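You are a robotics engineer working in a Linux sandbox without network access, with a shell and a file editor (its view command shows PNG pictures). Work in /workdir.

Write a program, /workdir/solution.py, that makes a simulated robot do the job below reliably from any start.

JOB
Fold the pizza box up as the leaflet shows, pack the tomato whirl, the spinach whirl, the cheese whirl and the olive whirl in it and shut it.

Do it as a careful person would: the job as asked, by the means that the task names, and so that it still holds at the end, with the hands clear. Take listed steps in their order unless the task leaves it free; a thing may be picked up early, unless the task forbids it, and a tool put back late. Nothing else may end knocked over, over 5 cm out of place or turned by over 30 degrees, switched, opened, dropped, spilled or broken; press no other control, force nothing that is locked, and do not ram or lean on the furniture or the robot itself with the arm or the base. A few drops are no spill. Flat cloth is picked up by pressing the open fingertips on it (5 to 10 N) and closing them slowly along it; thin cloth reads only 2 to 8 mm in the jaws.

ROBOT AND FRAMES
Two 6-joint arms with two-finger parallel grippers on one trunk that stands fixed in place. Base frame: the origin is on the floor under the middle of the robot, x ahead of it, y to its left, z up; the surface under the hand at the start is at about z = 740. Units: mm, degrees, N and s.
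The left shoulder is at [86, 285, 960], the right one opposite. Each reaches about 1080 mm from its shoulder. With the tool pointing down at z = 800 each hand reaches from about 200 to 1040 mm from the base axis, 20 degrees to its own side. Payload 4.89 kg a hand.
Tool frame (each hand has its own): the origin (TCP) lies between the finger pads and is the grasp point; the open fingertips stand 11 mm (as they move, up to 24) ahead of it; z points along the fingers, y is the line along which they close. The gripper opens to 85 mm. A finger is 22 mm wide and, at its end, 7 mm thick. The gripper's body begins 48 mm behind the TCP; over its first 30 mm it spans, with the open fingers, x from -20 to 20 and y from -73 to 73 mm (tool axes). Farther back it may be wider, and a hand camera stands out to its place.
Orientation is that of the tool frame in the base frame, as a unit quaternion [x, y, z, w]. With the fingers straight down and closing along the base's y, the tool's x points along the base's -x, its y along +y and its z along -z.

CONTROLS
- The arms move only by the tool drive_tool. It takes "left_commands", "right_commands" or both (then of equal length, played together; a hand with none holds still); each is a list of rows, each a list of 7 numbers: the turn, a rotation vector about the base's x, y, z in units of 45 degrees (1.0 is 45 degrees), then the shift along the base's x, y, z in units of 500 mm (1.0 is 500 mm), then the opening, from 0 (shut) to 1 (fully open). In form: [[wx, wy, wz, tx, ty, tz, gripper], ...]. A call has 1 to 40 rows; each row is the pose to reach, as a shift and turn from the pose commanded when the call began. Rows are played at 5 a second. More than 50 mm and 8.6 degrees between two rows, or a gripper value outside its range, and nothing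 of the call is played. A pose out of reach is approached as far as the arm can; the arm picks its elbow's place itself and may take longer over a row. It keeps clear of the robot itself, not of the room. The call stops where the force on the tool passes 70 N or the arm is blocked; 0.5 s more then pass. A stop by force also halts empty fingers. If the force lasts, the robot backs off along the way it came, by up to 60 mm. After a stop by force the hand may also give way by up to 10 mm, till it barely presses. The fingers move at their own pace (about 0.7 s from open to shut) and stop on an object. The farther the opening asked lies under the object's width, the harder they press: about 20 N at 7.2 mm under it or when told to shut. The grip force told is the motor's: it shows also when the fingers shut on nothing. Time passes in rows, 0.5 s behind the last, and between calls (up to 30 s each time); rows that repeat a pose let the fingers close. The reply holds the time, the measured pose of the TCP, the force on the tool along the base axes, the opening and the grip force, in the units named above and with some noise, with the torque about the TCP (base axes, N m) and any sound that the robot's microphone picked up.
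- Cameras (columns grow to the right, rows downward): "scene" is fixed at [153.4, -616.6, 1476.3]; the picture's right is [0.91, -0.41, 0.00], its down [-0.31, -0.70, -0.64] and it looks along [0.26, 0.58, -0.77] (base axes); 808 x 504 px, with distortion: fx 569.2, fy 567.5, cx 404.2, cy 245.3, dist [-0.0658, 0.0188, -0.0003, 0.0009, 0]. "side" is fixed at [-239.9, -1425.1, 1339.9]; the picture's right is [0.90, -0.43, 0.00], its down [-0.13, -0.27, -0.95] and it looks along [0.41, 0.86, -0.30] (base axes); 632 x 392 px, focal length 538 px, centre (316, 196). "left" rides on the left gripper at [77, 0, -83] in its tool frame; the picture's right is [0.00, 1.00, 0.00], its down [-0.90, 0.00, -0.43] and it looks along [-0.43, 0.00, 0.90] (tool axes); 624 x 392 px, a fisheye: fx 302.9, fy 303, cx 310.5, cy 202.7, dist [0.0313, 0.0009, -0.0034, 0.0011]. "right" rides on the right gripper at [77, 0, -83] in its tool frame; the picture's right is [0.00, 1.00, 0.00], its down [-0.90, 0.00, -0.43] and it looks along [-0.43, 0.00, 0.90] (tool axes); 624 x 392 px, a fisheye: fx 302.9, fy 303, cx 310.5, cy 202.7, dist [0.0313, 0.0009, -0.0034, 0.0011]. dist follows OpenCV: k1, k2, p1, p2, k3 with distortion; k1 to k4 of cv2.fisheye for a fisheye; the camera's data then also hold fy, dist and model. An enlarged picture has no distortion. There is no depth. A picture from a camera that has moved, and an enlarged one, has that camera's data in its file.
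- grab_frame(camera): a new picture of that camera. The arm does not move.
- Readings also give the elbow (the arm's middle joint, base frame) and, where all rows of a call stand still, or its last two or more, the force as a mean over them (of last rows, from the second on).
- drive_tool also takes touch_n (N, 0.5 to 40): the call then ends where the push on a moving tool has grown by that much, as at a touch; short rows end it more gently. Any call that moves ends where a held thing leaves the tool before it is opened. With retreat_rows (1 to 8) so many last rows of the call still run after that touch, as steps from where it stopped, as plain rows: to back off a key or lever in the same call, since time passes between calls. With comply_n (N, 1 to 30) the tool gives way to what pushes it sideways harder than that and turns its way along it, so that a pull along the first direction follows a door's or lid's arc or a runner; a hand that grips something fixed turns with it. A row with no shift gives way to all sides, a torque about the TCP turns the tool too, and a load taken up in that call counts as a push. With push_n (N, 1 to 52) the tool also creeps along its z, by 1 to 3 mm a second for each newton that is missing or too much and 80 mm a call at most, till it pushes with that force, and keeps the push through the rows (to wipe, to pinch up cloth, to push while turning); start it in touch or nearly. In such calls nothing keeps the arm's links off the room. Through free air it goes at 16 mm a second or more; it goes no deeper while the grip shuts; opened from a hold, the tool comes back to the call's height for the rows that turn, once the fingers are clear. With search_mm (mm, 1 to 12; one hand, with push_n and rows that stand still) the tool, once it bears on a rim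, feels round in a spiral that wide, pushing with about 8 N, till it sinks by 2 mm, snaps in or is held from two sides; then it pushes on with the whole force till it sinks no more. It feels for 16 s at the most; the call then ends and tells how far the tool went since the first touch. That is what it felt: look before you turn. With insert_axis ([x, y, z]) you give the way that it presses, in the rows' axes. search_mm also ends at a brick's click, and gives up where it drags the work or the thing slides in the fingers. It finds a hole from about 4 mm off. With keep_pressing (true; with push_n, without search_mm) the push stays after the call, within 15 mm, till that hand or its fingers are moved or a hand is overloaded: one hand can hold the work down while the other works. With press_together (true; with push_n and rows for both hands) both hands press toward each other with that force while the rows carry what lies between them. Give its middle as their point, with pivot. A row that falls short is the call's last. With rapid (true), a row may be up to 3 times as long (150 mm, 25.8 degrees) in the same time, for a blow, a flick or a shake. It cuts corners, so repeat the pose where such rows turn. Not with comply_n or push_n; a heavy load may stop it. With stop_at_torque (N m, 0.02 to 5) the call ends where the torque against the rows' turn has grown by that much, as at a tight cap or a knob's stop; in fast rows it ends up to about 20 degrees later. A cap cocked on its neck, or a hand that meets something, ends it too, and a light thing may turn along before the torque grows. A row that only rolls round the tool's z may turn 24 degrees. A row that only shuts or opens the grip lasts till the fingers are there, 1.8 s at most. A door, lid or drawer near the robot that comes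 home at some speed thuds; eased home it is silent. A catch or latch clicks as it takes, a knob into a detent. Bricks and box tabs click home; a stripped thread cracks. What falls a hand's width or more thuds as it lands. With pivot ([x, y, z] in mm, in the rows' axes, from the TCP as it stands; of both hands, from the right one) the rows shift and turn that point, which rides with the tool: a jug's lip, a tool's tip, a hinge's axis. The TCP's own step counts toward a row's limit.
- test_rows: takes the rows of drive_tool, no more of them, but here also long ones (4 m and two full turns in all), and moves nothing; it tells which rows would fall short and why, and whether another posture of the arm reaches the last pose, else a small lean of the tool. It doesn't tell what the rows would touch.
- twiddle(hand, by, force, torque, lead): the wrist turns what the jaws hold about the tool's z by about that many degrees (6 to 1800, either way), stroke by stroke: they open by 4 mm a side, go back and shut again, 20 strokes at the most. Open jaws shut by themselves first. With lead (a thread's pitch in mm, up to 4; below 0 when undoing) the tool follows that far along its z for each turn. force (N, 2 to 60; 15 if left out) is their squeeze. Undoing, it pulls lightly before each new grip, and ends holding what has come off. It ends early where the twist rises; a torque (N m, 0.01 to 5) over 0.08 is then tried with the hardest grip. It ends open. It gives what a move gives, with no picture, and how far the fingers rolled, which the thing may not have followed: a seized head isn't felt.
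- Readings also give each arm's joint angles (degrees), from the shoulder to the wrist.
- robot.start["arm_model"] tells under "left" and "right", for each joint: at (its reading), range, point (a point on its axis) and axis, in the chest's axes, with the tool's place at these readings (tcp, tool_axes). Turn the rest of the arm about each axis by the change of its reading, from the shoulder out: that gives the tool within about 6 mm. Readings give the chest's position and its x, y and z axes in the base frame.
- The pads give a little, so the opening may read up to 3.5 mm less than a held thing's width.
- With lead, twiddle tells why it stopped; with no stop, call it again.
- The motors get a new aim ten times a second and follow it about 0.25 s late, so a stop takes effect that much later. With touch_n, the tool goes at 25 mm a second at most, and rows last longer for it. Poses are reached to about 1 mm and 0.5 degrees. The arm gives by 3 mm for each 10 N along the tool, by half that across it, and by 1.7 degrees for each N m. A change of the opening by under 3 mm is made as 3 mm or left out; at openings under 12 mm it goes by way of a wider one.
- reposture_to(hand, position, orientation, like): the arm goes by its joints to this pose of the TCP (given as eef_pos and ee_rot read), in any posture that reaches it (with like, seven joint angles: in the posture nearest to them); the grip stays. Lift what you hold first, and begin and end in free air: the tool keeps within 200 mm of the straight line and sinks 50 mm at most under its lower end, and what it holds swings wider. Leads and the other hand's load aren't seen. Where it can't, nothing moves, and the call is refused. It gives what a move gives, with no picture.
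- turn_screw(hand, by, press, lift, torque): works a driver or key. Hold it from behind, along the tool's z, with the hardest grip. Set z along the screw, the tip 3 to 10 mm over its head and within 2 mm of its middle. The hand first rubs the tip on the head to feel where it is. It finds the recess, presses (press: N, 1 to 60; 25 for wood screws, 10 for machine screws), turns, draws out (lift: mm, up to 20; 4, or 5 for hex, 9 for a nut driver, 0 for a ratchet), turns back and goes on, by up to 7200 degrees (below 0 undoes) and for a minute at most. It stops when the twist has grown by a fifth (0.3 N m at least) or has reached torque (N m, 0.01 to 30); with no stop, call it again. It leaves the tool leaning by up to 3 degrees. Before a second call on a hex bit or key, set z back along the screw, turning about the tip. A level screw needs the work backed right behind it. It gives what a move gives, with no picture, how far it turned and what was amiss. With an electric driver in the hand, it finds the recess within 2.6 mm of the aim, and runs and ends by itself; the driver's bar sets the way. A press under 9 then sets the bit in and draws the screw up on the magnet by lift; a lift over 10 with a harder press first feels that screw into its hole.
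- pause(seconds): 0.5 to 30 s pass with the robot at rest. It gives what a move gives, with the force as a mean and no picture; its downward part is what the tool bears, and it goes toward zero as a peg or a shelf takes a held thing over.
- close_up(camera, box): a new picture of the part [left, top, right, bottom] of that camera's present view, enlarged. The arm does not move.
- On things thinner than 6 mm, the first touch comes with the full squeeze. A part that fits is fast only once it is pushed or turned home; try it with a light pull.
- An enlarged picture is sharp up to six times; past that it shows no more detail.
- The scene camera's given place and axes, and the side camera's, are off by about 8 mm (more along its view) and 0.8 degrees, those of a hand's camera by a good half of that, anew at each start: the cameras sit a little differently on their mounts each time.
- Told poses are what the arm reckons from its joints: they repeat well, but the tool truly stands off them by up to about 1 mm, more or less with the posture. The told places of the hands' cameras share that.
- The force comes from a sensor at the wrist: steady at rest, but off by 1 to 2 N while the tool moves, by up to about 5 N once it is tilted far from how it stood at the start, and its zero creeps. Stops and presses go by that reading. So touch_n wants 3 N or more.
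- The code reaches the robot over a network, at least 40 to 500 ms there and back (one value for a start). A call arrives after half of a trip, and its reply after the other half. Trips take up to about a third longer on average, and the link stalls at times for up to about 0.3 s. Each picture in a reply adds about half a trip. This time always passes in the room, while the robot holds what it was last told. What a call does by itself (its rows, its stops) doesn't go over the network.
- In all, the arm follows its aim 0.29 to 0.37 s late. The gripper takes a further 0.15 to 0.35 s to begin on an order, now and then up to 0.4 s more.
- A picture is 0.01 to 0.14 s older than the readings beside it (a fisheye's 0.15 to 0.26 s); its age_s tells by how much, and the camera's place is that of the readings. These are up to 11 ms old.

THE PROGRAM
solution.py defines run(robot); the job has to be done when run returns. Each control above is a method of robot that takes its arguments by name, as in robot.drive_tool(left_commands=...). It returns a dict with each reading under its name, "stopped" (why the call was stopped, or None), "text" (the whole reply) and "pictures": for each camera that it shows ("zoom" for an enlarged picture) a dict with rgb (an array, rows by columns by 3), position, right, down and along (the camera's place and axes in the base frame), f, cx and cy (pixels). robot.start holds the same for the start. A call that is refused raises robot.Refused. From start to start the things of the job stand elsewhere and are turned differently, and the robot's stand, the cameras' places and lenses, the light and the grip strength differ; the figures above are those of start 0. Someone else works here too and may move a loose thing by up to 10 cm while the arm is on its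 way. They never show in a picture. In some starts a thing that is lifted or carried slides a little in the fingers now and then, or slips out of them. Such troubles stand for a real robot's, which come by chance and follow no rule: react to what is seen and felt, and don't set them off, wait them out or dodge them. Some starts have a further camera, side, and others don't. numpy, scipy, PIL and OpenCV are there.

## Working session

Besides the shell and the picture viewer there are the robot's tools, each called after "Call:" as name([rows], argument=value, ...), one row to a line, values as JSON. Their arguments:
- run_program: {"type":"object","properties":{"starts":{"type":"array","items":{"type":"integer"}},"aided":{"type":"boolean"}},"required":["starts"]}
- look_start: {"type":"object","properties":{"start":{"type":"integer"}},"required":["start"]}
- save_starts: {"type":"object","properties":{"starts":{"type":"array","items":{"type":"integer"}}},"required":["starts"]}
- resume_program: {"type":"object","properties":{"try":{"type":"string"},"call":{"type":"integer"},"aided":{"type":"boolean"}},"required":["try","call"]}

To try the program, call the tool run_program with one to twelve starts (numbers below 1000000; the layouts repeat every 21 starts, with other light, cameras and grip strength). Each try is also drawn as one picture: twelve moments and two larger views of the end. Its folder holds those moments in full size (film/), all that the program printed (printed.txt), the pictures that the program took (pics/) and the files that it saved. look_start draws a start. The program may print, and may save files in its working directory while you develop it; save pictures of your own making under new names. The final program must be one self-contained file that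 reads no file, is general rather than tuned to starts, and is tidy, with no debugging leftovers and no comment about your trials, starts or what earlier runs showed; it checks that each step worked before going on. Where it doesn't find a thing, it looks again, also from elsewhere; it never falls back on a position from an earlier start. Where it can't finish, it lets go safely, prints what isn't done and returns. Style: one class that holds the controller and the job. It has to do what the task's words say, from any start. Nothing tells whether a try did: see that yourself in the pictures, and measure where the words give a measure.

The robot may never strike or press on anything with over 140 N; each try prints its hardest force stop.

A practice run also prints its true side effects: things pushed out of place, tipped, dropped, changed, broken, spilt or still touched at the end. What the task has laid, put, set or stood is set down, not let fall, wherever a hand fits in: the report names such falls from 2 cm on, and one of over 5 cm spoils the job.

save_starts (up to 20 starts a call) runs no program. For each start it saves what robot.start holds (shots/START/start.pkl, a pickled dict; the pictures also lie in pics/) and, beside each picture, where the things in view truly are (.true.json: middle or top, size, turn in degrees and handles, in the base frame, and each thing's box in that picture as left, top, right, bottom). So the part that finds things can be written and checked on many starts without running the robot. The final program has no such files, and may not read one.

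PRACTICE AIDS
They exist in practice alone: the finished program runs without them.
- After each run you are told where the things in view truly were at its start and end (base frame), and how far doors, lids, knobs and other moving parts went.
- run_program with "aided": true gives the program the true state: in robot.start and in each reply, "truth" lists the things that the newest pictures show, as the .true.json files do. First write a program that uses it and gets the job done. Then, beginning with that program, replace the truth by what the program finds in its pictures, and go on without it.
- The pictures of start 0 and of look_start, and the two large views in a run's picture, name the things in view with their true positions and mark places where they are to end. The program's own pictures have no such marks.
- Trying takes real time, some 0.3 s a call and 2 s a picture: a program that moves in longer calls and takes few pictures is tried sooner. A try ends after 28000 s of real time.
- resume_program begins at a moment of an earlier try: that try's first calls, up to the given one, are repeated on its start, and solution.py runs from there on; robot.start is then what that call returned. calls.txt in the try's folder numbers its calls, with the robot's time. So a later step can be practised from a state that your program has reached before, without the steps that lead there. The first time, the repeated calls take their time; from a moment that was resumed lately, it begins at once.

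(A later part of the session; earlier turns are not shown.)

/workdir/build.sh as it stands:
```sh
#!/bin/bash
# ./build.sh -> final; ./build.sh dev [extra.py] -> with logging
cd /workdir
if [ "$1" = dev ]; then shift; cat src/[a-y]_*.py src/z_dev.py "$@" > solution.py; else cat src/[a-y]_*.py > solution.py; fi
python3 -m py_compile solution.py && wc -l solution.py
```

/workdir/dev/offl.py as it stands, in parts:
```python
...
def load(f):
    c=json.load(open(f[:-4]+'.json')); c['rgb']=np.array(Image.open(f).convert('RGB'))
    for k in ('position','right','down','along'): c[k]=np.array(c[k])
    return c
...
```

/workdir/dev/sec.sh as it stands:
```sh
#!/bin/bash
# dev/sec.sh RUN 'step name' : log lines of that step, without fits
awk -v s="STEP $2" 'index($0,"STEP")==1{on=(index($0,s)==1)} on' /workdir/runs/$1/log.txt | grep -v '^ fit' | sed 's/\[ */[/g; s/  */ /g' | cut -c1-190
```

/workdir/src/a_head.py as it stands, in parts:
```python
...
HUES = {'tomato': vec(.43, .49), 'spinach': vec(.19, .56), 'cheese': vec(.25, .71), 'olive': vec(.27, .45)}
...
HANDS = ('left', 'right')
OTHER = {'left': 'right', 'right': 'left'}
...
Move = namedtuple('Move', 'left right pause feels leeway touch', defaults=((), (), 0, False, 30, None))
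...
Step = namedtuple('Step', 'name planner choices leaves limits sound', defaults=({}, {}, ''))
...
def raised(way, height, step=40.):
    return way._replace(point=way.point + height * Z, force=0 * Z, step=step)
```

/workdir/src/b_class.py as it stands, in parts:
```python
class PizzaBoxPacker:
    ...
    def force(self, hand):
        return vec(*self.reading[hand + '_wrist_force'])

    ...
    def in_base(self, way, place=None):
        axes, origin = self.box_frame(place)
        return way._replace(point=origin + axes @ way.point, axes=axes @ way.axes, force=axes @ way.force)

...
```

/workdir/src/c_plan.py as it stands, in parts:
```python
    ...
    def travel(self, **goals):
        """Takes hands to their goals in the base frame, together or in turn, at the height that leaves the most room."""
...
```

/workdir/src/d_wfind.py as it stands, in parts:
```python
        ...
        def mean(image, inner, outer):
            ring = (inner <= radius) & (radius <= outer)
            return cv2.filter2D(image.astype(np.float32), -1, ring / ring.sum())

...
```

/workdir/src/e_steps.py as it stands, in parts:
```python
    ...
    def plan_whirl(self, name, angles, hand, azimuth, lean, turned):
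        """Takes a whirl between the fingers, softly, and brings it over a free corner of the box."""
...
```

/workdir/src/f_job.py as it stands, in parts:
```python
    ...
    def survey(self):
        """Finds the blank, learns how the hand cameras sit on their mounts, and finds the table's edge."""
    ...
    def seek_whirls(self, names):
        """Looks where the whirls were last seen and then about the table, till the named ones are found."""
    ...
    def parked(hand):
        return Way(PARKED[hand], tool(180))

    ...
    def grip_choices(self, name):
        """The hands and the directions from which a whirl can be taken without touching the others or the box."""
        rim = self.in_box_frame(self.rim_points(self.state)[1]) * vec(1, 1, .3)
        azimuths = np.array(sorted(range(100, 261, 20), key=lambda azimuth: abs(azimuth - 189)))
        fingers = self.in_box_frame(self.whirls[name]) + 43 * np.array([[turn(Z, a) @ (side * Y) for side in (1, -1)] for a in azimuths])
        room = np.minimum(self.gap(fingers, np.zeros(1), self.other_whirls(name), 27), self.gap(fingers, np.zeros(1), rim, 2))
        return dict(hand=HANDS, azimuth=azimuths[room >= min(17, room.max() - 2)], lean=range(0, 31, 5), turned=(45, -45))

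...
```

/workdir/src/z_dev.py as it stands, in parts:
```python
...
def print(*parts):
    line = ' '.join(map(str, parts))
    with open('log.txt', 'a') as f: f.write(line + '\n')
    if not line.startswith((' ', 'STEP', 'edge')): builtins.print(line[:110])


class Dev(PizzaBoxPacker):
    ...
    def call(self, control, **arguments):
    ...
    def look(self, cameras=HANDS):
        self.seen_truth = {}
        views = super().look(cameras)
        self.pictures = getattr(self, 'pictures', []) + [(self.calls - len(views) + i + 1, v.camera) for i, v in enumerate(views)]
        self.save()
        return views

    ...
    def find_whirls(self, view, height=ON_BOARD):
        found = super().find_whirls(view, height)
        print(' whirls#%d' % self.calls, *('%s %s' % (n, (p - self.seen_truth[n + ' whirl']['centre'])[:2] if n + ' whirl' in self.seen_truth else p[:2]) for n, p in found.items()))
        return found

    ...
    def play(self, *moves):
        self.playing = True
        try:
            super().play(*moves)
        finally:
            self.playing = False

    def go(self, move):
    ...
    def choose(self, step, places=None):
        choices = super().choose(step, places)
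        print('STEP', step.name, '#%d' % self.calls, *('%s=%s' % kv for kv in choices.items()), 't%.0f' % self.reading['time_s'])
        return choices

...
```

```bash
cd /workdir && python3 - <<'E'
import pickle, numpy as np
for s,lo,hi in ((1,160,200),(3,140,170),(7,145,190),(15,134,170),(19,160,205)):
    n=pickle.load(open(f'runs/054_start{s}/notes.pkl','rb'))
    print('==',s)
    for k in sorted(n):
        if lo<=k<=hi:
            t=n[k]['truth']
            print(k, {a[10:]:round(t[a]['now']) for a in t if 'now' in t[a] and ('wing' in a or 'lid' in a or 'back wall' in a)}, 'est', {a:round(n[k]['state'][a]) for a in ('back wall','far wing','near wing')})
E
grep -n -B3 -A3 'far side: \|near wing: ' runs/054_start{1,3}/log.txt | grep -v ' fit' | sed 's/\[ */[/g; s/  */ /g' | cut -c1-200; dev/sec.sh 054_start8 'inner wall'
```

```text
== 1
161 {'lid': 0, 'back wall': 0} est {'back wall': 0, 'far wing': 0, 'near wing': 0}
164 {'back wall': 0, 'lid': 0, 'right lid wing': 0} est {'back wall': 0, 'far wing': 0, 'near wing': 0}
169 {'back wall': 0} est {'back wall': 0, 'far wing': 0, 'near wing': 0}
177 {'back wall': 17, 'lid': -2, 'lid flap': 0} est {'back wall': 15, 'far wing': 0, 'near wing': 0}
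184 {'back wall': 28, 'lid flap': 0, 'lid': -1, 'right lid wing': 0} est {'back wall': 27, 'far wing': 0, 'near wing': 0}
191 {'back wall': 6, 'lid': -1} est {'back wall': 5, 'far wing': 15, 'near wing': -1}
194 {'lid': -2, 'back wall': 6, 'lid flap': 1, 'left lid wing': 20, 'right lid wing': 0} est {'back wall': 5, 'far wing': 18, 'near wing': -1}
199 {'lid': 0, 'back wall': 5, 'left lid wing': 20, 'right lid wing': 0, 'lid flap': 1} est {'back wall': 6, 'far wing': 20, 'near wing': 0}
== 3
141 {'lid': 0, 'back wall': 0, 'right lid wing': 0} est {'back wall': 0, 'far wing': 0, 'near wing': 0}
144 {'back wall': 0, 'lid': 0, 'right lid wing': 0} est {'back wall': 0, 'far wing': 0, 'near wing': 0}
149 {'back wall': 0} est {'back wall': 0, 'far wing': 0, 'near wing': 0}
157 {'back wall': 20, 'lid': -2, 'right lid wing': 16, 'lid flap': 0} est {'back wall': 18, 'far wing': 0, 'near wing': 0}
164 {'back wall': 6, 'lid': -1} est {'back wall': 5, 'far wing': -1, 'near wing': 22}
167 {'lid': -2, 'back wall': 6, 'lid flap': 1, 'right lid wing': 16, 'left lid wing': 0} est {'back wall': 5, 'far wing': 0, 'near wing': 20}
== 7
146 {'lid': 0, 'back wall': 0} est {'back wall': 0, 'far wing': 0, 'near wing': 0}
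149 {'back wall': 0, 'lid': 0, 'right lid wing': 0} est {'back wall': 0, 'far wing': 0, 'near wing': 0}
154 {'back wall': 0, 'lid': 0} est {'back wall': 0, 'far wing': 0, 'near wing': 0}
162 {'back wall': 15, 'lid': -3, 'lid flap': 0} est {'back wall': 12, 'far wing': 0, 'near wing': 0}
169 {'back wall': 18, 'lid': -2, 'lid flap': 0} est {'back wall': 16, 'far wing': 0, 'near wing': 0}
176 {'back wall': 21, 'lid flap': 0, 'lid': -2} est {'back wall': 19, 'far wing': 0, 'near wing': 0}
183 {'back wall': 6, 'lid': -1} est {'back wall': 5, 'far wing': 17, 'near wing': 1}
186 {'lid': -2, 'back wall': 6, 'lid flap': 1, 'left lid wing': 20, 'right lid wing': 0} est {'back wall': 4, 'far wing': 21, 'near wing': -1}
== 15
135 {'lid': 0, 'back wall': 0, 'right lid wing': 0} est {'back wall': 0, 'far wing': 0, 'near wing': 0}
138 {'back wall': 0, 'lid': 0, 'right lid wing': 0} est {'back wall': 0, 'far wing': 0, 'near wing': 0}
143 {'back wall': 0} est {'back wall': 0, 'far wing': 0, 'near wing': 0}
151 {'back wall': 17, 'lid': -2, 'right lid wing': 11, 'lid flap': 0} est {'back wall': 15, 'far wing': 0, 'near wing': 0}
158 {'back wall': 20, 'lid': -2, 'lid flap': 0} est {'back wall': 18, 'far wing': 0, 'near wing': 0}
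165 {'back wall': 6, 'lid': -1} est {'back wall': 4, 'far wing': 0, 'near wing': 9}
168 {'lid': -2, 'back wall': 6, 'lid flap': 1, 'left lid wing': 0, 'right lid wing': 17} est {'back wall': 4, 'far wing': 0, 'near wing': 14}
== 19
162 {'lid': 0, 'back wall': 0} est {'back wall': 0, 'far wing': 0, 'near wing': 0}
165 {'back wall': 0, 'lid': 0, 'right lid wing': 0} est {'back wall': 0, 'far wing': 0, 'near wing': 0}
170 {'back wall': 0, 'lid': 0} est {'back wall': 0, 'far wing': 0, 'near wing': 0}
178 {'back wall': 13, 'lid': -3, 'right lid wing': 0} est {'back wall': 10, 'far wing': 0, 'near wing': 0}
185 {'back wall': 19, 'lid': -2, 'right lid wing': 16, 'lid flap': 0} est {'back wall': 17, 'far wing': 0, 'near wing': 0}
192 {'back wall': 28, 'lid flap': 0, 'lid': -1, 'right lid wing': 23} est {'back wall': 27, 'far wing': 0, 'near wing': 0}
199 {'back wall': 6, 'lid': -1} est {'back wall': 5, 'far wing': 0, 'near wing': 26}
202 {'lid': -2, 'back wall': 6, 'lid flap': 1, 'right lid wing': 23, 'left lid wing': 0} est {'back wall': 4, 'far wing': 0, 'near wing': 25}
runs/054_start1/log.txt-18- #37 l [-1.1 0.9 -0.3] [-0.4 1. 4. ] [0.4 1.1 -0.1]
runs/054_start1/log.txt-19- #38 l [-6.4 -0.3 2.8] [3.6 0.2 6.3] [-0. 1.1 -0.1]
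runs/054_start1/log.txt:20:far side: the left hand does not feel what it should
runs/054_start1/log.txt-22-STEP far side #42 hand=left lean=0 swing=0 t96
runs/054_start1/log.txt-23- #44 l [-0.2 0.6 -0.5] [-0.7 0.6 5.5] [0.8 0.5 -0. ]
--
runs/054_start1/log.txt-139- #218 l [0.3 0.8 -0.3] [0.7 0.1 4.8] nfe=90 [-1.2 -0. 0.4]
runs/054_start1/log.txt-140- #219 l [8. 0.5 2.9] [-2.3 -0.2 5.2] [-1.2 -0. 0.4]
runs/054_start1/log.txt:141:near wing: the left hand does not feel what it should
runs/054_start1/log.txt-143-STEP near wing #223 hand=left lean=0 swing=0 t509
runs/054_start1/log.txt-144- #225 l [0.4 0.6 -0.6] [0.5 0.6 5.9] nfe=90 [-1.4 0. 0.4]
--
runs/054_start3/log.txt-18- #37 l [-0.2 0.1 0.8] [-1.3 -0.7 7. ] [-0.7 0.3 -0. ]
runs/054_start3/log.txt-19- #38 l [-5.6 -0.8 2.9] [4.2 1.2 7.4] [-0.7 0.3 -0. ]
runs/054_start3/log.txt:20:far side: the left hand does not feel what it should
runs/054_start3/log.txt-22-STEP far side #42 hand=left lean=0 swing=0 t101
runs/054_start3/log.txt-23- #44 l [-0.1 -0.1 0.7] [-1.3 0.2 7.4] [-0.3 -0.1 -0. ]
STEP inner wall #114 flank=far swing=0 t294
 #118 r [0. 0.4 0.1] [0.8 0.6 2.2] [0.2 1.1 -0.3]
 #119 r [-0.5 -0.2 -0.4] [0.7 0.6 2.3] [0.2 1.2 -0.3]
 #120 r [-1.9 -0.2 0.7] [-4.3 2. 53.2] [-0.1 1.2 -0.2]
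 #124 l [-0.8 0.3 -0.5] [-1.3 -1.4 3.3] fw=80 wt=82 iw=14 fs=87 ffe=90 [-0.4 1. -0.1]
 #125 r [-0.8 0.3 -1.7] [0.4 1.2 4.3] wt=89 iw=11 [-0.6 0.2 0. ]
 #126 l [-0.1 -0.1 -1.2] [0.9 -0.1 1.7] [-0.6 0.2 0. ]
 #127 l [-1. 0.5 -2.1] [2.1 6.7 8.3] r [-0.9 0.3 0.6] [0.4 -3.2 12.1] fw=88 wt=96 iw=44 [-0.6 0.2 0. ]
 >> stopped in row 7 (left hand): the force on the tool passed its limit at 70 N (the readings are from after the stop); the commanded pose is now the measured one
 #128 l [-1. 1.7 0.5] [-0.1 0.4 6.8] r [-0. -9.9 -0.2] [0.1 -0.5 5.2] iw=58 [1.8 -1.8 1.2]
inner wall: stopped in row 7 (left hand): the force on the tool passed its limit at 70 N (the readings are from after the stop); the commanded pose is now the measured one
STEP inner wall #132 flank=far swing=0 t337
 #136 r [0.6 0.7 -0.8] [0.8 0.6 2.2] [-0.6 1. 0.2]
 #137 r [0.7 0.9 -1.4] [0.7 0.4 2.3] [-0.6 1. 0.2]
 #138 r [-0.8 0.2 0.7] [-1.5 1.4 55.8] [-0.6 1. 0.2]
 #142 l [-0. 0.7 -4.3] [-0.1 -0.3 0.2] [-0.8 0.6 0.4]
 #143 r [-0.1 -0.2 -4.1] [-0.1 0.6 2.3] [0.8 2.2 0.2]
 #144 l [0.5 -1.4 -3.5] [1.1 0.1 3.4] fw=26 wt=58 [12.2 -14. -4.4]
 #145 l [-0.2 -2.6 -6.8] [1.7 0. 3.9] r [-0.6 2.7 -4.2] [0.3 0.8 2.3] wt=65 iw=34 ns=90 nfe=94 [13.4 -14. -4.6]
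 #146 l [-0.7 -4.4 -8.9] [1.5 13.6 12.4] r [-0.1 5.4 2.2] [0.6 -13.2 -6.6] iw=36 nfe=99 [14.6 -14.2 -4.6]
 #147 l [-1. -3.2 -13.1] [4.3 15.9 15.3] r [-1. 5.3 -4. ] [-0.8 -14.1 -5.3] fw=37 wt=63 iw=33 [15.6 -14.4 -5.2]
 #148 l [-1.4 -0.7 -14. ] [3. -1. 10.6] r [0.5 0.5 -1.5] [0.7 1. 1. ] [16.6 -15.4 -5.2]
 #149 l [-0.9 0.4 -14.9] [3.1 1.2 12.4] fw=42 wt=61 [16.8 -15.4 -5.3]
 #150 l [-0.1 -1. -1.8] [-0.4 -0.3 -0.7] r [0.1 0.8 -1.4] [0.4 1.2 1.5] wt=55 iw=29 ns=87 nfe=87 [18. -15.6 -5.6]
STEP inner wall #153 flank=far swing=0 t384
 #157 r [0.6 0.3 -0.9] [0.4 -0.1 2.4] [0.1 0.4 -0.2]
 #158 r [0.4 0.1 -1.4] [0.4 -0. 2.2] [0.1 0.4 -0.2]
 #159 r [-1. 0.2 0.7] [-2.6 0.5 56.4] [0. 0.4 -0.1]
 #163 l [0.3 0.6 -2.5] [1.9 7.9 16.4] fw=91 wt=63 ffe=95 nfe=93 [-1. 0.3 0.2]
 #164 r [-0.1 -0.2 -3. ] [0.8 -0.4 2.5] wt=66 [-1.6 1.7 0.4]
 #165 l [0.5 -0.6 -4.5] [1.5 8.5 7.8] r [-0.2 1.2 0.6] [0.2 -4.1 11.3] wt=91 iw=55 fs=89 ffe=93 ns=89 [-1.6 2.9 0.4]
 #166 l [0.8 -0.3 -2.8] [0.1 26.1 23.7] r [0.6 -2. 3.4] [-2.5 -30.8 -1.5] wt=71 iw=109 ffe=90 nfe=90 [0.8 4.3 2.1]
 >> heard: click, click
 #167 l [0.9 -0.3 -1.4] [-0.5 29.8 40. ] r [0.6 -1.4 3.6] [-1.8 -31.5 10.2] wt=84 iw=97 [0.8 3.9 2.3]
 #168 l [1. -0.4 -1.4] [-0.9 2.9 36.3] r [0.8 0.9 -1.2] [0.5 1. 1.4] wt=87 iw=92 [0.6 4.1 2.1]
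 #169 l [1. -0.2 -0.7] [-0.9 6.7 42. ] wt=91 iw=88 [0.6 4.3 1.9]
 #170 l [0.1 -0.9 -2.1] [0.1 0.1 -0.3] r [1. 1.1 -2.5] [0.3 0.8 1.6] [1.4 4.7 1.9]
```

```bash
cd /workdir && awk '/^STEP inner/{on=1} /^STEP back wall/{on=0} on' runs/054_start8/log.txt | grep '^ fit' | sed 's/\[ */[/g; s/  */ /g' | cut -c1-200; python3 - <<'E'
import pickle, numpy as np
np.set_printoptions(precision=1, suppress=True)
for s in (1,3,7,8,15,19):
    n=pickle.load(open(f'runs/054_start{s}/notes.pkl','rb'))
    for h in ('left','right'):
        e=np.array([np.array(v['reading'][h+'_eef_pos'])-v['aimed'][h][0] for k,v in sorted(n.items()) if v['holder']!=h])
        f=np.array([v['reading'][h+'_wrist_force'] for k,v in sorted(n.items()) if v['holder']!=h])
        print(s,h,'mean',e.mean(0),'sd',e.std(0),'max',np.abs(e).max(0),'F mean',f.mean(0),'max',np.abs(f).max(0))
E
```

```text
 fit#117 0.95 [712.2 68.1 -0.3] err [0.2 1.1 -0.3] fw=43/42 iw=0/1 fs=85/84 ffe=82/84 fbe=94/96 ns=86/85 nfe=83/87 nbe=90/96 t299
 fit#122 0.94 [712. 67.8 -0.3] err [-0.2 0.9 -0.2] fw=42/? iw=0/1 fs=85/84 ffe=83/84 fbe=94/96 ns=85/85 nfe=83/87 nbe=90/96 t307
 fit#132 0.84 [709.7 82.4 -1.6] err [-1. 1. 0.1] fw=67/49 wt=9/55 iw=9/29 fs=85/? ffe=83/84 fbe=94/? ns=89/87 nfe=83/87 nbe=90/96 t337
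 fit#135 0.85 [710. 82.2 -1.7] err [-0.6 1. 0.2] fw=65/49 wt=9/55 iw=8/29 fs=86/86 ffe=83/84 fbe=94/96 ns=88/87 nfe=83/87 nbe=90/96 t342
 fit#140 0.81 [710. 81.8 -1.7] err [-0.6 0.6 0.2] fw=64/49 wt=9/? iw=9/29 fs=86/86 ffe=83/84 fbe=94/96 ns=88/87 nfe=83/87 nbe=90/96 t349
 fit#153 0.82 [692.7 98.2 3.8] err [0.7 0.9 -0.2] fw=19/42 wt=9/55 iw=81/29 fs=88/? ffe=83/84 fbe=94/96 ns=87/? nfe=83/87 nbe=90/96 t384
 fit#156 0.72 [691.1 98.6 4.1] err [-0.9 1.2 0.2] fw=19/42 wt=9/55 iw=82/29 fs=86/86 ffe=83/84 fbe=95/96 ns=89/87 nfe=83/87 nbe=90/96 t389
 fit#156 0.92 [692.1 97.8 3.8] err [0.1 0.4 -0.2] fw=47/42 wt=11/55 iw=79/29 fs=86/86 ffe=83/84 fbe=95/96 ns=87/87 nfe=83/87 nbe=90/96 t389
 fit#161 0.95 [691. 97.5 4.1] err [-1. 0.2 0.2] fw=48/? wt=9/55 iw=77/29 fs=86/86 ffe=83/84 fbe=95/96 ns=89/87 nfe=83/87 nbe=90/96 t400
 fit#173 0.97 [690.1 94. 2.3] err [0.4 1.3 -0. ] fw=90/89 wt=91/92 iw=90/88 fs=90/? ffe=82/90 fbe=95/96 ns=90/? nfe=82/90 nbe=90/96 t432
1 left mean [0.2 0.4 0. ] sd [0.4 0.5 0.3] max [1.  1.4 0.9] F mean [ 0.1 -0.2  0.4] max [0.6 1.3 1.1]
1 right mean [ 0.1  0.1 -0.2] sd [0.4 0.4 0.4] max [1.  1.  1.1] F mean [-0.1  0.4  0. ] max [1.1 1.7 1. ]
3 left mean [-0.3  0.2  0.2] sd [0.4 0.4 0.4] max [1.6 1.  1.2] F mean [-0.1  0.1 -0.5] max [1.7 1.8 1.9]
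3 right mean [ 0.2 -0.   0.4] sd [0.4 0.3 0.4] max [0.9 0.8 1.4] F mean [-0.5  0.4 -0.3] max [1.8 1.1 0.9]
7 left mean [-0.5  0.1 -0.2] sd [0.3 0.3 0.3] max [1.  1.1 0.9] F mean [-0.4 -0.5 -0.1] max [1.  1.7 0.9]
7 right mean [-0.  -0.1 -0.1] sd [0.4 0.4 0.4] max [1. 1. 1.] F mean [-0.   0.7 -0.2] max [1.2 1.6 1.2]
8 left mean [-0.4 -0.1 -0.4] sd [0.6 0.5 1.2] max [1.9 0.9 2.8] F mean [ 0.  -0.3 -0. ] max [0.6 0.8 1.2]
8 right mean [ 0.2  0.2 -0.7] sd [0.6 0.6 0.8] max [1.3 1.2 2.1] F mean [-0.1  0.2  0.3] max [0.7 1.  2.2]
15 left mean [-0.4  0.4  0.1] sd [0.5 0.5 0.4] max [1.4 1.4 1.2] F mean [0.8 0.7 0. ] max [1.6 2.5 1. ]
15 right mean [ 0.4  0.2 -0.3] sd [0.5 0.3 0.4] max [1.4 1.  1.1] F mean [-0.1 -0.3  0. ] max [0.8 1.  1.2]
19 left mean [-0.2 -0.  -0. ] sd [0.3 0.3 0.4] max [1. 1. 1.] F mean [ 0.2 -0.2  0. ] max [1.8 1.6 1.3]
19 right mean [ 0.  -0.1 -0.3] sd [0.6 0.5 0.4] max [1.7 1.2 1.1] F mean [ 0.1 -0.1  0.3] max [1.1 3.4 2.1]
```

```bash
cd /workdir
cat > dev/w1.py <<'E'


def run(robot):
    job = Dev(robot); job.verbose = False
    job.survey(); job.seek_whirls(HUES)
    def tell(tag, hand):
        r = job.reading
        t = {x['name']: x for x in job.truth}.get(name + ' whirl', {})
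        print('  ', tag, 'o%.1f g%.1f' % (r[hand + '_opening'], r[hand + '_grip_force']), job.force(hand), t.get('centre'), t.get('tilt'))
    def do(tag, hand, ways, **k):
        for _ in range(4):
            try:
                job.go(Move(**{hand: ways}, **k)); tell(tag, hand); return
            except Trouble as trouble:
                tell(tag + ' STOP', hand)
                if 'left the tool' not in str(trouble): return
                ways = ways[-1:]
    for name, grips, z in zip(HUES, ((47,) * 6, (60, 56, 53, 50, 47, 47, 47, 47), (60, 56, 53, 50, 47, 44, 44, 44, 44), (60, 56, 53, 50, 47, 44, 41, 41, 41, 41)), (22, 23.5, 23.5, 23.5)):
        print('STEP', name, grips, z)
        choices = job.choose(Step(name, partial(job.plan_whirl, name), job.grip_choices(name)))
        hand = choices['hand']
        hover = job.in_base(getattr(job.plan_whirl(name, job.state, **choices).moves[0], hand)[0])
        job.travel(**{hand: hover, OTHER[hand]: job.parked(OTHER[hand])})
        job.whirls.update(job.find_whirls(*job.look([hand])))
        near, down, grip, lift, bring = job.plan_whirl(name, job.state, **choices).moves
        at = raised(job.in_base(getattr(down, hand)[0]), z - 22, 5)
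        job.play(near)
        for rep in range(2):
            do('down', hand, [at], touch=5)
            do('grip', hand, [at._replace(grip=g) for g in grips])
            held = at._replace(grip=grips[-1])
            for _ in range(3):
                job.call('pause', seconds=.5); tell('pause', hand)
            do('lift', hand, [raised(held, 12, 6), raised(held, 40, 30)])
            for _ in range(2):
                job.call('pause', seconds=.5); tell('pause', hand)
            up = raised(held, 40, 30)
            do('move', hand, [up._replace(point=up.point - 120 * Y), up])
            do('lower', hand, [raised(held, 10, 20), raised(held, 0, 4)])
            do('open', hand, [at._replace(grip=72)] * 5 + [raised(at._replace(grip=72), 30, 15)])
    job.travel(**{hand: job.parked(hand) for hand in HANDS})
E
./build.sh dev dev/w1.py
```

```text
1326 solution.py
```

Call:
run_program(starts=[19,3], aided=true)

```text
start 19: the program ran to its end; ended at 212 s after 124 calls; force stops 0; side effects: cheese whirl broken; picture: runs/055_start19/film.png
truly, at the start (base frame, mm): pizza box middle [761.0, 21.0, 741.0], turned 161.0 degrees; tomato whirl middle [832.0, 294.0, 761.0], turned -143.0 degrees; pizza box inside top [761.0, 19.0, 743.0], turned 161.0 degrees; spinach whirl middle [901.0, 346.0, 761.0], turned -73.0 degrees; cheese whirl middle [778.0, 366.0, 761.0], turned -3.0 degrees; olive whirl middle [846.0, 418.0, 761.0], turned 67.0 degrees; pizza box right back ear middle [626.0, -49.0, 741.0], turned to 0.0 degrees (shut 90.0, open 0.0); pizza box right side middle [662.0, 56.0, 741.0], turned to 0.0 degrees (shut 90.0, open 0.0); pizza box right lid wing middle [599.0, -155.0, 741.0], turned to 0.0 degrees (shut 90.0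, open 0.0); pizza box back wall middle [725.0, -84.0, 741.0], turned to -0.0 degrees (shut 90.0, open 0.0); pizza box lid middle [691.0, -183.0, 741.0], turned to 0.0 degrees (shut 90.0, open 0.0); pizza box right front ear middle [698.0, 162.0, 741.0], turned to -0.0 degrees (shut 90.0, open 0.0); pizza box lid flap middle [658.0, -279.0, 741.0], turned to 0.0 degrees (shut 90.0, open 0.0); pizza box left back ear middle [825.0, -118.0, 741.0], turned to 0.0 degrees (shut 90.0, open 0.0); pizza box front wall middle [798.0, 126.0, 741.0], turned to -0.0 degrees (shut 90.0, open 0.0); pizza box left lid wing middle [780.0, -218.0, 741.0], turned to 0.0 degrees (shut 90.0, open 0.0)
truly, at the end (base frame, mm): pizza box middle [761.0, 21.0, 741.0], turned 161.0 degrees; tomato whirl middle [832.0, 294.0, 761.0], turned -143.0 degrees; pizza box inside top [761.0, 19.0, 743.0], turned 161.0 degrees; spinach whirl middle [901.0, 344.0, 761.0], turned -72.0 degrees; cheese whirl middle [777.0, 366.0, 761.0], turned -4.0 degrees; olive whirl middle [848.0, 418.0, 761.0], turned 66.0 degrees; pizza box lid flap middle [658.0, -279.0, 741.0], turned to 0.0 degrees (shut 90.0, open 0.0); pizza box right lid wing middle [599.0, -155.0, 741.0], turned to 0.0 degrees (shut 90.0, open 0.0); pizza box lid middle [691.0, -183.0, 741.0], turned to 0.0 degrees (shut 90.0, open 0.0); pizza box right front ear middle [698.0, 162.0, 741.0], turned to -0.0 degrees (shut 90.0, open 0.0)
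truly, parts that move: pizza box right back ear turns from 90 (shut) to 0 (open) degrees: 0 at the start, 0 to 0 on the way, 0 at the end; pizza box right side turns from 90 (shut) to 0 (open) degrees: 0 at the start, 0 to 0 on the way, 0 at the end; pizza box right lid wing turns from 90 (shut) to 0 (open) degrees: 0 at the start, 0 to 0 on the way, 0 at the end; pizza box back wall turns from 90 (shut) to 0 (open) degrees: -0 at the start, -0 to -0 on the way, -0 at the end; pizza box lid turns from 90 (shut) to 0 (open) degrees: 0 at the start, 0 to 0 on the way, 0 at the end; pizza box right front ear turns from 90 (shut) to 0 (open) degrees: -0 at the start, -0 to -0 on the way, -0 at the end; pizza box lid flap turns from 90 (shut) to 0 (open) degrees: 0 at the start, 0 to 0 on the way, 0 at the end; pizza box left back ear turns from 90 (shut) to 0 (open) degrees: 0 at the start, 0 to 0 on the way, 0 at the end

start 3: the program ran to its end; ended at 228 s after 113 calls; force stops 0; side effects: cheese whirl broken; picture: runs/055_start3/film.png
truly, at the start (base frame, mm): pizza box middle [777.0, -61.0, 741.0], turned 178.0 degrees; tomato whirl middle [718.0, 378.0, 761.0], turned 106.0 degrees; pizza box inside top [777.0, -63.0, 743.0], turned 178.0 degrees; spinach whirl middle [742.0, 295.0, 761.0], turned 176.0 degrees; cheese whirl middle [805.0, 403.0, 761.0], turned -114.0 degrees; olive whirl middle [829.0, 321.0, 761.0], turned -44.0 degrees; pizza box right back ear middle [669.0, -168.0, 741.0], turned to 0.0 degrees (shut 90.0, open 0.0); pizza box right side middle [672.0, -58.0, 741.0], turned to 0.0 degrees (shut 90.0, open 0.0); pizza box right lid wing middle [676.0, -278.0, 741.0], turned to 0.0 degrees (shut 90.0,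 open 0.0); pizza box back wall middle [774.0, -172.0, 741.0], turned to -0.0 degrees (shut 90.0, open 0.0); pizza box lid middle [771.0, -277.0, 741.0], turned to 0.0 degrees (shut 90.0, open 0.0); pizza box right front ear middle [675.0, 54.0, 741.0], turned to -0.0 degrees (shut 90.0, open 0.0); cooling board middle [773.0, 349.0, 745.0], turned 106.0 degrees; pizza box front wall middle [781.0, 50.0, 741.0], turned to -0.0 degrees (shut 90.0, open 0.0); pizza box lid flap middle [769.0, -378.0, 741.0], turned to 0.0 degrees (shut 90.0, open 0.0); pizza box left back ear middle [880.0, -174.0, 741.0], turned to 0.0 degrees (shut 90.0, open 0.0)
truly, at the end (base frame, mm): pizza box middle [777.0, -61.0, 741.0], turned 178.0 degrees; tomato whirl middle [719.0, 378.0, 761.0], turned 104.0 degrees; pizza box inside top [777.0, -63.0, 743.0], turned 178.0 degrees; spinach whirl middle [744.0, 294.0, 761.0], turned 176.0 degrees; cheese whirl middle [806.0, 404.0, 761.0], turned -111.0 degrees; olive whirl middle [832.0, 319.0, 761.0], turned -44.0 degrees; pizza box right lid wing middle [676.0, -278.0, 741.0], turned to 0.0 degrees (shut 90.0, open 0.0); pizza box right back ear middle [669.0, -168.0, 741.0], turned to 0.0 degrees (shut 90.0, open 0.0)
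truly, parts that move: pizza box right back ear turns from 90 (shut) to 0 (open) degrees: 0 at the start, 0 to 0 on the way, 0 at the end; pizza box right side turns from 90 (shut) to 0 (open) degrees: 0 at the start, 0 to 0 on the way, 0 at the end; pizza box right lid wing turns from 90 (shut) to 0 (open) degrees: 0 at the start, 0 to 0 on the way, 0 at the end; pizza box back wall turns from 90 (shut) to 0 (open) degrees: -0 at the start, -0 to -0 on the way, -0 at the end; pizza box lid turns from 90 (shut) to 0 (open) degrees: 0 at the start, 0 to 0 on the way, 0 at the end; pizza box right front ear turns from 90 (shut) to 0 (open) degrees: -0 at the start, -0 to -0 on the way, -0 at the end; pizza box front wall turns from 90 (shut) to 0 (open) degrees: -0 at the start, -0 to -0 on the way, -0 at the end; pizza box lid flap turns from 90 (shut) to 0 (open) degrees: 0 at the start, 0 to 0 on the way, 0 at the end
```

```bash
cd /workdir; for s in 19 3; do echo == $s; grep -v '^ fit\|^ whirls\|>>\|^STEP.*#\|open\|down' runs/055_start$s/log.txt | sed 's/\[ */[/g; s/  */ /g; s/ None None//' | awk '{ if ($1=="pause") printf " | %s %s", $2,$3; else if ($1=="STEP") printf "\n%s", $0; else if ($1=="grip") printf "\n  %s", $0; else printf " / %s %s %s %s", $1,$2,$3,($2=="STOP"?$4:"") }' | cut -c1-330; echo; done; cat runs/055_start19/printed.txt | tail -5
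```

```text
== 19

STEP tomato (47, 47, 47, 47, 47, 47) 22
   grip STOP o48.9 g5.9 [0.4 0.7 0.3] [832.0, 294.0, 761.0] 0
   grip STOP o54.0 g1.3 [0.2 0.3 0.5] [832.0, 294.0, 761.0] 0
   grip o46.5 g3.8 [-0.1 0.7 2.5] [832.0, 294.0, 761.0] 0 | o46.5 g3.8 | o46.5 g3.5 | o46.5 g4.0 / lift o46.5 g2.8  | o46.5 g3.0 | o46.5 g3.3 / move o46.5 g3.1  / lower o46.5 g3.0 
   grip o48.3 g2.0 [0.7 0.5 2.3] [832.0, 294.0, 761.0] 0 | o48.3 g2.0 | o48.3 g1.6 | o48.3 g2.1 / lift o48.0 g1.9  | o48.0 g2.2 | o48.0 g1.6 / move o48.0 g1.4  / lower o48.0 g2.2 
STEP spinach (60, 56, 53, 50, 47, 47, 47, 47) 23.5
   grip STOP o50.7 g0.0 [-0.3 0. 0.1] [900.0, 345.0, 761.0] 0
   grip STOP o56.1 g1.9 [-0.3 0.1 -0.1] [900.0, 345.0, 761.0] 0
   grip STOP o49.2 g4.4 [-0.2 -0.2 -0.1] [900.0, 345.0, 761.0] 0
   grip o48.0 g1.7 [0. 0.1 0.5] [900.0, 345.0, 761.0] 0 | o48.0 g1.4 | o48.0 g1.4 | o48.0 g1.3 / lift o48.0 g1.2  | o48.0 g0.9 | o48.0 g1.5 / move o48.0 g1.8  / lower o48.0 g1.1 
   grip STOP o48.0 g2.6 [0.6 0.2 0.3] [900.0, 344.0, 761.0] 0
   grip o47.7 g2.0 [0.5 -0.4 1. ] [900.0, 344.0, 761.0] 0 | o48.0 g2.0 | o47.7 g1.5 | o47.7 g1.3 / lift o47.7 g1.7  | o47.7 g1.4 | o47.7 g1.1 / move o47.7 g1.1  / lower o47.7 g2.0 
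STEP cheese (60, 56, 53, 50, 47, 44, 44, 44, 44) 23.5
   grip STOP o47.7 g0.2 [0.1 -0.2 -0.1] [778.0, 366.0, 761.0] 0
   grip STOP o47.7 g4.7 [-0.4 0.1 -0.1] [778.0, 365.0, 761.0] 0
   grip STOP o54.0 g0.1 [-0.3 0.5 0.9] [778.0, 365.0, 761.0] 0
   grip o44.4 g2.3 [0.1 0.4 1.7] [778.0, 365.0, 761.0] 0 | o44.4 g1.8 | o44.4 g2.0 | o44.1 g2.2 / lift o44.1 g1.8  | o44.1 g2.0 | o44.1 g2.2 / move o44.1 g1.9  / lower o44.1 g1.9 
   grip STOP o45.6 g2.0 [0.4 0.6 1.1] [776.0, 366.0, 761.0] 0
   grip STOP o45.6 g2.1 [0.9 -0.4 0.3] [776.0, 366.0, 761.0] 0
   grip STOP o46.8 g6.2 [0.5 -0.3 -0.3] [777.0, 366.0, 761.0] 0
   grip o44.7 g1.5 [0.3 -0.2 -0.7] [777.0, 366.0, 761.0] 0 | o44.7 g1.4 | o44.7 g1.4 | o44.7 g1.5 / lift o44.7 g1.6  | o44.7 g1.4 | o44.7 g1.4 / move o44.7 g1.5  / lower o44.7 g1.1 
STEP olive (60, 56, 53, 50, 47, 44, 41, 41, 41, 41) 23.5
   grip o43.5 g8.2 [-0.8 -0.4 4.1] [847.0, 417.0, 761.0] 0 | o43.5 g8.0 | o43.5 g7.6 | o43.5 g7.7 / lift o43.5 g7.0  | o43.5 g7.0 | o43.5 g7.6 / move o43.5 g7.5  / lower o43.5 g7.7 
   grip o43.2 g7.0 [-0.2 0.4 2.9] [848.0, 417.0, 761.0] 0 | o43.2 g7.2 | o43.2 g6.5 | o43.2 g6.9 / lift o43.5 g9.2  | o43.2 g6.4 | o43.2 g6.2 / move o43.2 g6.9  / lower o43.2 g7.4 

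== 3

STEP tomato (47, 47, 47, 47, 47, 47) 22
   grip o48.0 g1.8 [2.8 0.8 -0.3] [719.0, 378.0, 761.0] 0 | o48.0 g1.8 | o48.0 g1.7 | o48.0 g1.8 / lift o48.0 g1.9  | o47.6 g1.7 | o47.6 g1.9 / move o47.6 g2.0  / lower o47.6 g1.5 
   grip o47.6 g2.1 [2.2 1.8 -0.8] [719.0, 378.0, 761.0] 0 | o47.6 g1.8 | o47.6 g1.4 | o47.6 g1.9 / lift o47.6 g2.3  | o47.6 g1.5 | o47.6 g1.9 / move o47.6 g1.6  / lower o48.0 g2.1 
STEP spinach (60, 56, 53, 50, 47, 47, 47, 47) 23.5
   grip o47.6 g3.6 [1.4 1. 0.8] [743.0, 294.0, 761.0] 0 | o47.6 g3.0 | o47.6 g3.5 | o47.6 g2.6 / lift o47.6 g3.1  | o47.6 g2.5 | o47.6 g2.7 / move o47.6 g2.9  / lower o47.6 g2.8 
   grip o47.6 g2.8 [1.1 1.6 0.1] [743.0, 294.0, 761.0] 0 | o47.6 g3.2 | o47.6 g3.1 | o47.6 g2.7 / lift o47.6 g2.6  | o47.6 g2.9 | o47.6 g2.1 / move o47.6 g2.7  / lower o47.6 g2.4 
STEP cheese (60, 56, 53, 50, 47, 44, 44, 44, 44) 23.5
   grip STOP o44.8 g1.2 [2.7 2.3 -1.8] [805.0, 404.0, 761.0] 1
   grip o44.8 g1.3 [2.6 1.9 -1.7] [805.0, 404.0, 761.0] 1 | o44.8 g1.2 | o44.8 g0.8 | o44.8 g1.3 / lift o44.8 g1.7  | o44.8 g0.8 | o44.8 g1.7 / move o44.8 g1.6  / lower o44.8 g1.5 
   grip o44.4 g1.8 [2.8 1.8 -0.7] [806.0, 404.0, 761.0] 0 | o44.4 g2.2 | o44.4 g1.4 | o44.4 g1.3 / lift o44.4 g1.2  | o44.4 g1.3 | o44.4 g1.4 / move o44.4 g1.0  / lower o44.4 g1.4 
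STEP olive (60, 56, 53, 50, 47, 44, 41, 41, 41, 41) 23.5
   grip o43.2 g7.6 [1.3 1.6 1.6] [830.0, 318.0, 761.0] 0 | o43.2 g7.6 | o43.2 g7.9 | o43.2 g7.7 / lift o43.2 g7.2  | o43.2 g7.3 | o43.2 g6.8 / move o43.2 g7.6  / lower o43.2 g7.1 
   grip o43.2 g7.6 [1. 2. 1.7] [832.0, 319.0, 761.0] 0 | o43.2 g8.2 | o43.2 g8.2 | o43.2 g8.2 / lift o43.2 g7.5  | o43.2 g7.2 | o43.2 g7.5 / move o43.2 g7.9  / lower o43.2 g7.4 
```

```bash
cd /workdir && cat > dev/w2.py <<'E'


def run(robot):
    job = Dev(robot); job.verbose = False
    job.survey(); job.seek_whirls(HUES)
    def tell(hand):
        r = job.reading
        return '%.1f/%.1f' % (r[hand + '_opening'], r[hand + '_grip_force'])
    def do(hand, ways, **k):
        try:
            job.go(Move(**{hand: ways}, **k)); return tell(hand)
        except Trouble as trouble:
            return 'STOP%s ' % str(trouble)[15:17].strip() + tell(hand)
    for name, order in zip(HUES, ((30, 26, 22), (22, 26, 30), (30, 22, 26), (26, 30, 22))):
        choices = job.choose(Step(name, partial(job.plan_whirl, name), job.grip_choices(name)))
        hand = choices['hand']
        hover = job.in_base(getattr(job.plan_whirl(name, job.state, **choices).moves[0], hand)[0])
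        job.travel(**{hand: hover, OTHER[hand]: job.parked(OTHER[hand])})
        job.whirls.update(job.find_whirls(*job.look([hand])))
        near, down, grip, lift, bring = job.plan_whirl(name, job.state, **choices).moves
        job.play(near)
        for g in (50, 47):
            for z in order:
                at = raised(job.in_base(getattr(down, hand)[0]), z - 22, 10)
                for rep in range(2):
                    do(hand, [at] * 4)
                    out = [do(hand, [at._replace(grip=g)] * 6)]
                    for _ in range(3):
                        job.call('pause', seconds=.5); out.append(tell(hand))
                    print('  X', name, g, z, *out, 'fz %.1f' % job.force(hand)[2])
        do(hand, [at] * 4 + [raised(at, 50)])
    job.travel(**{hand: job.parked(hand) for hand in HANDS})
E
./build.sh dev dev/w2.py
```

```text
1317 solution.py
```

Call:
run_program(starts=[19,3])

```text
start 19: the program ran to its end; ended at 411 s after 268 calls; force stops 0; side effects: none; picture: runs/056_start19/film.png
truly, at the start (base frame, mm): pizza box middle [761.0, 21.0, 741.0], turned 161.0 degrees; tomato whirl middle [832.0, 294.0, 761.0], turned -143.0 degrees; pizza box inside top [761.0, 19.0, 743.0], turned 161.0 degrees; spinach whirl middle [901.0, 346.0, 761.0], turned -73.0 degrees; cheese whirl middle [778.0, 366.0, 761.0], turned -3.0 degrees; olive whirl middle [846.0, 418.0, 761.0], turned 67.0 degrees; pizza box right back ear middle [626.0, -49.0, 741.0], turned to 0.0 degrees (shut 90.0, open 0.0); pizza box right side middle [662.0, 56.0, 741.0], turned to 0.0 degrees (shut 90.0, open 0.0); pizza box right lid wing middle [599.0, -155.0, 741.0], turned to 0.0 degrees (shut 90.0, open 0.0); pizza box back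 wall middle [725.0, -84.0, 741.0], turned to -0.0 degrees (shut 90.0, open 0.0); pizza box lid middle [691.0, -183.0, 741.0], turned to 0.0 degrees (shut 90.0, open 0.0); pizza box right front ear middle [698.0, 162.0, 741.0], turned to -0.0 degrees (shut 90.0, open 0.0); pizza box lid flap middle [658.0, -279.0, 741.0], turned to 0.0 degrees (shut 90.0, open 0.0); pizza box left back ear middle [825.0, -118.0, 741.0], turned to 0.0 degrees (shut 90.0, open 0.0); pizza box front wall middle [798.0, 126.0, 741.0], turned to -0.0 degrees (shut 90.0, open 0.0); pizza box left lid wing middle [780.0, -218.0, 741.0], turned to 0.0 degrees (shut 90.0, open 0.0)
truly, at the end (base frame, mm): pizza box middle [761.0, 21.0, 741.0], turned 161.0 degrees; tomato whirl middle [832.0, 293.0, 761.0], turned -146.0 degrees; pizza box inside top [761.0, 19.0, 743.0], turned 161.0 degrees; spinach whirl middle [901.0, 345.0, 761.0], turned -68.0 degrees; cheese whirl middle [777.0, 364.0, 761.0], turned -4.0 degrees; olive whirl middle [849.0, 418.0, 761.0], turned 64.0 degrees; pizza box lid flap middle [658.0, -279.0, 741.0], turned to 0.0 degrees (shut 90.0, open 0.0); pizza box right lid wing middle [599.0, -155.0, 741.0], turned to 0.0 degrees (shut 90.0, open 0.0); pizza box lid middle [691.0, -183.0, 741.0], turned to 0.0 degrees (shut 90.0, open 0.0); pizza box right front ear middle [698.0, 162.0, 741.0], turned to -0.0 degrees (shut 90.0, open 0.0)
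truly, parts that move: pizza box right back ear turns from 90 (shut) to 0 (open) degrees: 0 at the start, 0 to 0 on the way, 0 at the end; pizza box right side turns from 90 (shut) to 0 (open) degrees: 0 at the start, 0 to 0 on the way, 0 at the end; pizza box right lid wing turns from 90 (shut) to 0 (open) degrees: 0 at the start, 0 to 0 on the way, 0 at the end; pizza box back wall turns from 90 (shut) to 0 (open) degrees: -0 at the start, -0 to -0 on the way, -0 at the end; pizza box lid turns from 90 (shut) to 0 (open) degrees: 0 at the start, 0 to 0 on the way, 0 at the end; pizza box right front ear turns from 90 (shut) to 0 (open) degrees: -0 at the start, -0 to -0 on the way, -0 at the end; pizza box lid flap turns from 90 (shut) to 0 (open) degrees: 0 at the start, 0 to 0 on the way, 0 at the end; pizza box left back ear turns from 90 (shut) to 0 (open) degrees: 0 at the start, 0 to 0 on the way, 0 at the end

start 3: the program crashed; ended at 263 s after 141 calls; force stops 0; side effects: none; picture: runs/056_start3/film.png
truly, at the start (base frame, mm): pizza box middle [777.0, -61.0, 741.0], turned 178.0 degrees; tomato whirl middle [718.0, 378.0, 761.0], turned 106.0 degrees; pizza box inside top [777.0, -63.0, 743.0], turned 178.0 degrees; spinach whirl middle [742.0, 295.0, 761.0], turned 176.0 degrees; cheese whirl middle [805.0, 403.0, 761.0], turned -114.0 degrees; olive whirl middle [829.0, 321.0, 761.0], turned -44.0 degrees; pizza box right back ear middle [669.0, -168.0, 741.0], turned to 0.0 degrees (shut 90.0, open 0.0); pizza box right side middle [672.0, -58.0, 741.0], turned to 0.0 degrees (shut 90.0, open 0.0); pizza box right lid wing middle [676.0, -278.0, 741.0], turned to 0.0 degrees (shut 90.0, open 0.0); pizza box back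 wall middle [774.0, -172.0, 741.0], turned to -0.0 degrees (shut 90.0, open 0.0); pizza box lid middle [771.0, -277.0, 741.0], turned to 0.0 degrees (shut 90.0, open 0.0); pizza box right front ear middle [675.0, 54.0, 741.0], turned to -0.0 degrees (shut 90.0, open 0.0); cooling board middle [773.0, 349.0, 745.0], turned 106.0 degrees; pizza box front wall middle [781.0, 50.0, 741.0], turned to -0.0 degrees (shut 90.0, open 0.0); pizza box lid flap middle [769.0, -378.0, 741.0], turned to 0.0 degrees (shut 90.0, open 0.0); pizza box left back ear middle [880.0, -174.0, 741.0], turned to 0.0 degrees (shut 90.0, open 0.0)
truly, at the end (base frame, mm): pizza box middle [777.0, -61.0, 741.0], turned 178.0 degrees; tomato whirl middle [724.0, 380.0, 761.0], turned 113.0 degrees; pizza box inside top [777.0, -63.0, 743.0], turned 178.0 degrees; spinach whirl middle [746.0, 295.0, 761.0], turned 174.0 degrees; cheese whirl middle [785.0, 369.0, 761.0], turned -117.0 degrees; olive whirl middle [829.0, 321.0, 761.0], turned -44.0 degrees; cooling board middle [774.0, 349.0, 745.0], turned 106.0 degrees; pizza box inner wall middle [782.0, 104.0, 741.0], turned to 0.0 degrees (shut 90.0, open 0.0); pizza box wall top middle [781.0, 77.0, 741.0], turned to -0.0 degrees (shut 90.0, open 0.0); pizza box right front ear middle [675.0, 54.0, 741.0], turned to -0.0 degrees (shut 90.0, open 0.0); pizza box front wall middle [781.0, 50.0, 741.0], turned to -0.0 degrees (shut 90.0, open 0.0); pizza box left front ear middle [886.0, 48.0, 741.0], turned to -0.0 degrees (shut 90.0, open 0.0); pizza box right side middle [672.0, -58.0, 741.0], turned to 0.0 degrees (shut 90.0, open 0.0); pizza box left side middle [883.0, -64.0, 741.0], turned to 0.0 degrees (shut 90.0, open 0.0); box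 leaflet middle [1026.0, -3.0, 873.0], turned -88.0 degrees
truly, parts that move: pizza box right back ear turns from 90 (shut) to 0 (open) degrees: 0 at the start, 0 to 0 on the way, 0 at the end; pizza box right side turns from 90 (shut) to 0 (open) degrees: 0 at the start, 0 to 0 on the way, 0 at the end; pizza box right lid wing turns from 90 (shut) to 0 (open) degrees: 0 at the start, 0 to 0 on the way, 0 at the end; pizza box back wall turns from 90 (shut) to 0 (open) degrees: -0 at the start, -0 to -0 on the way, -0 at the end; pizza box lid turns from 90 (shut) to 0 (open) degrees: 0 at the start, 0 to 0 on the way, 0 at the end; pizza box right front ear turns from 90 (shut) to 0 (open) degrees: -0 at the start, -0 to -0 on the way, -0 at the end; pizza box front wall turns from 90 (shut) to 0 (open) degrees: -0 at the start, -0 to -0 on the way, -0 at the end; pizza box lid flap turns from 90 (shut) to 0 (open) degrees: 0 at the start, 0 to 0 on the way, 0 at the end
Traceback (most recent call last):
  File "solution.py", line 1303, in run
    job.travel(**{hand: hover, OTHER[hand]: job.parked(OTHER[hand])})
    ~~~~~~~~~~^^^^^^^^^^^^^^^^^^^^^^^^^^^^^^^^^^^^^^^^^^^^^^^^^^^^^^^
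  File "solution.py", line 399, in travel
    self.go(move)
    ~~~~~~~^^^^^^
  File "solution.py", line 1261, in go
    super().go(move)
    ~~~~~~~~~~^^^^^^
  File "solution.py", line 279, in go
    raise Trouble(reply['stopped'] or f'the {short[0]} arm fell short')
<run_path>.Trouble: the right arm fell short
```

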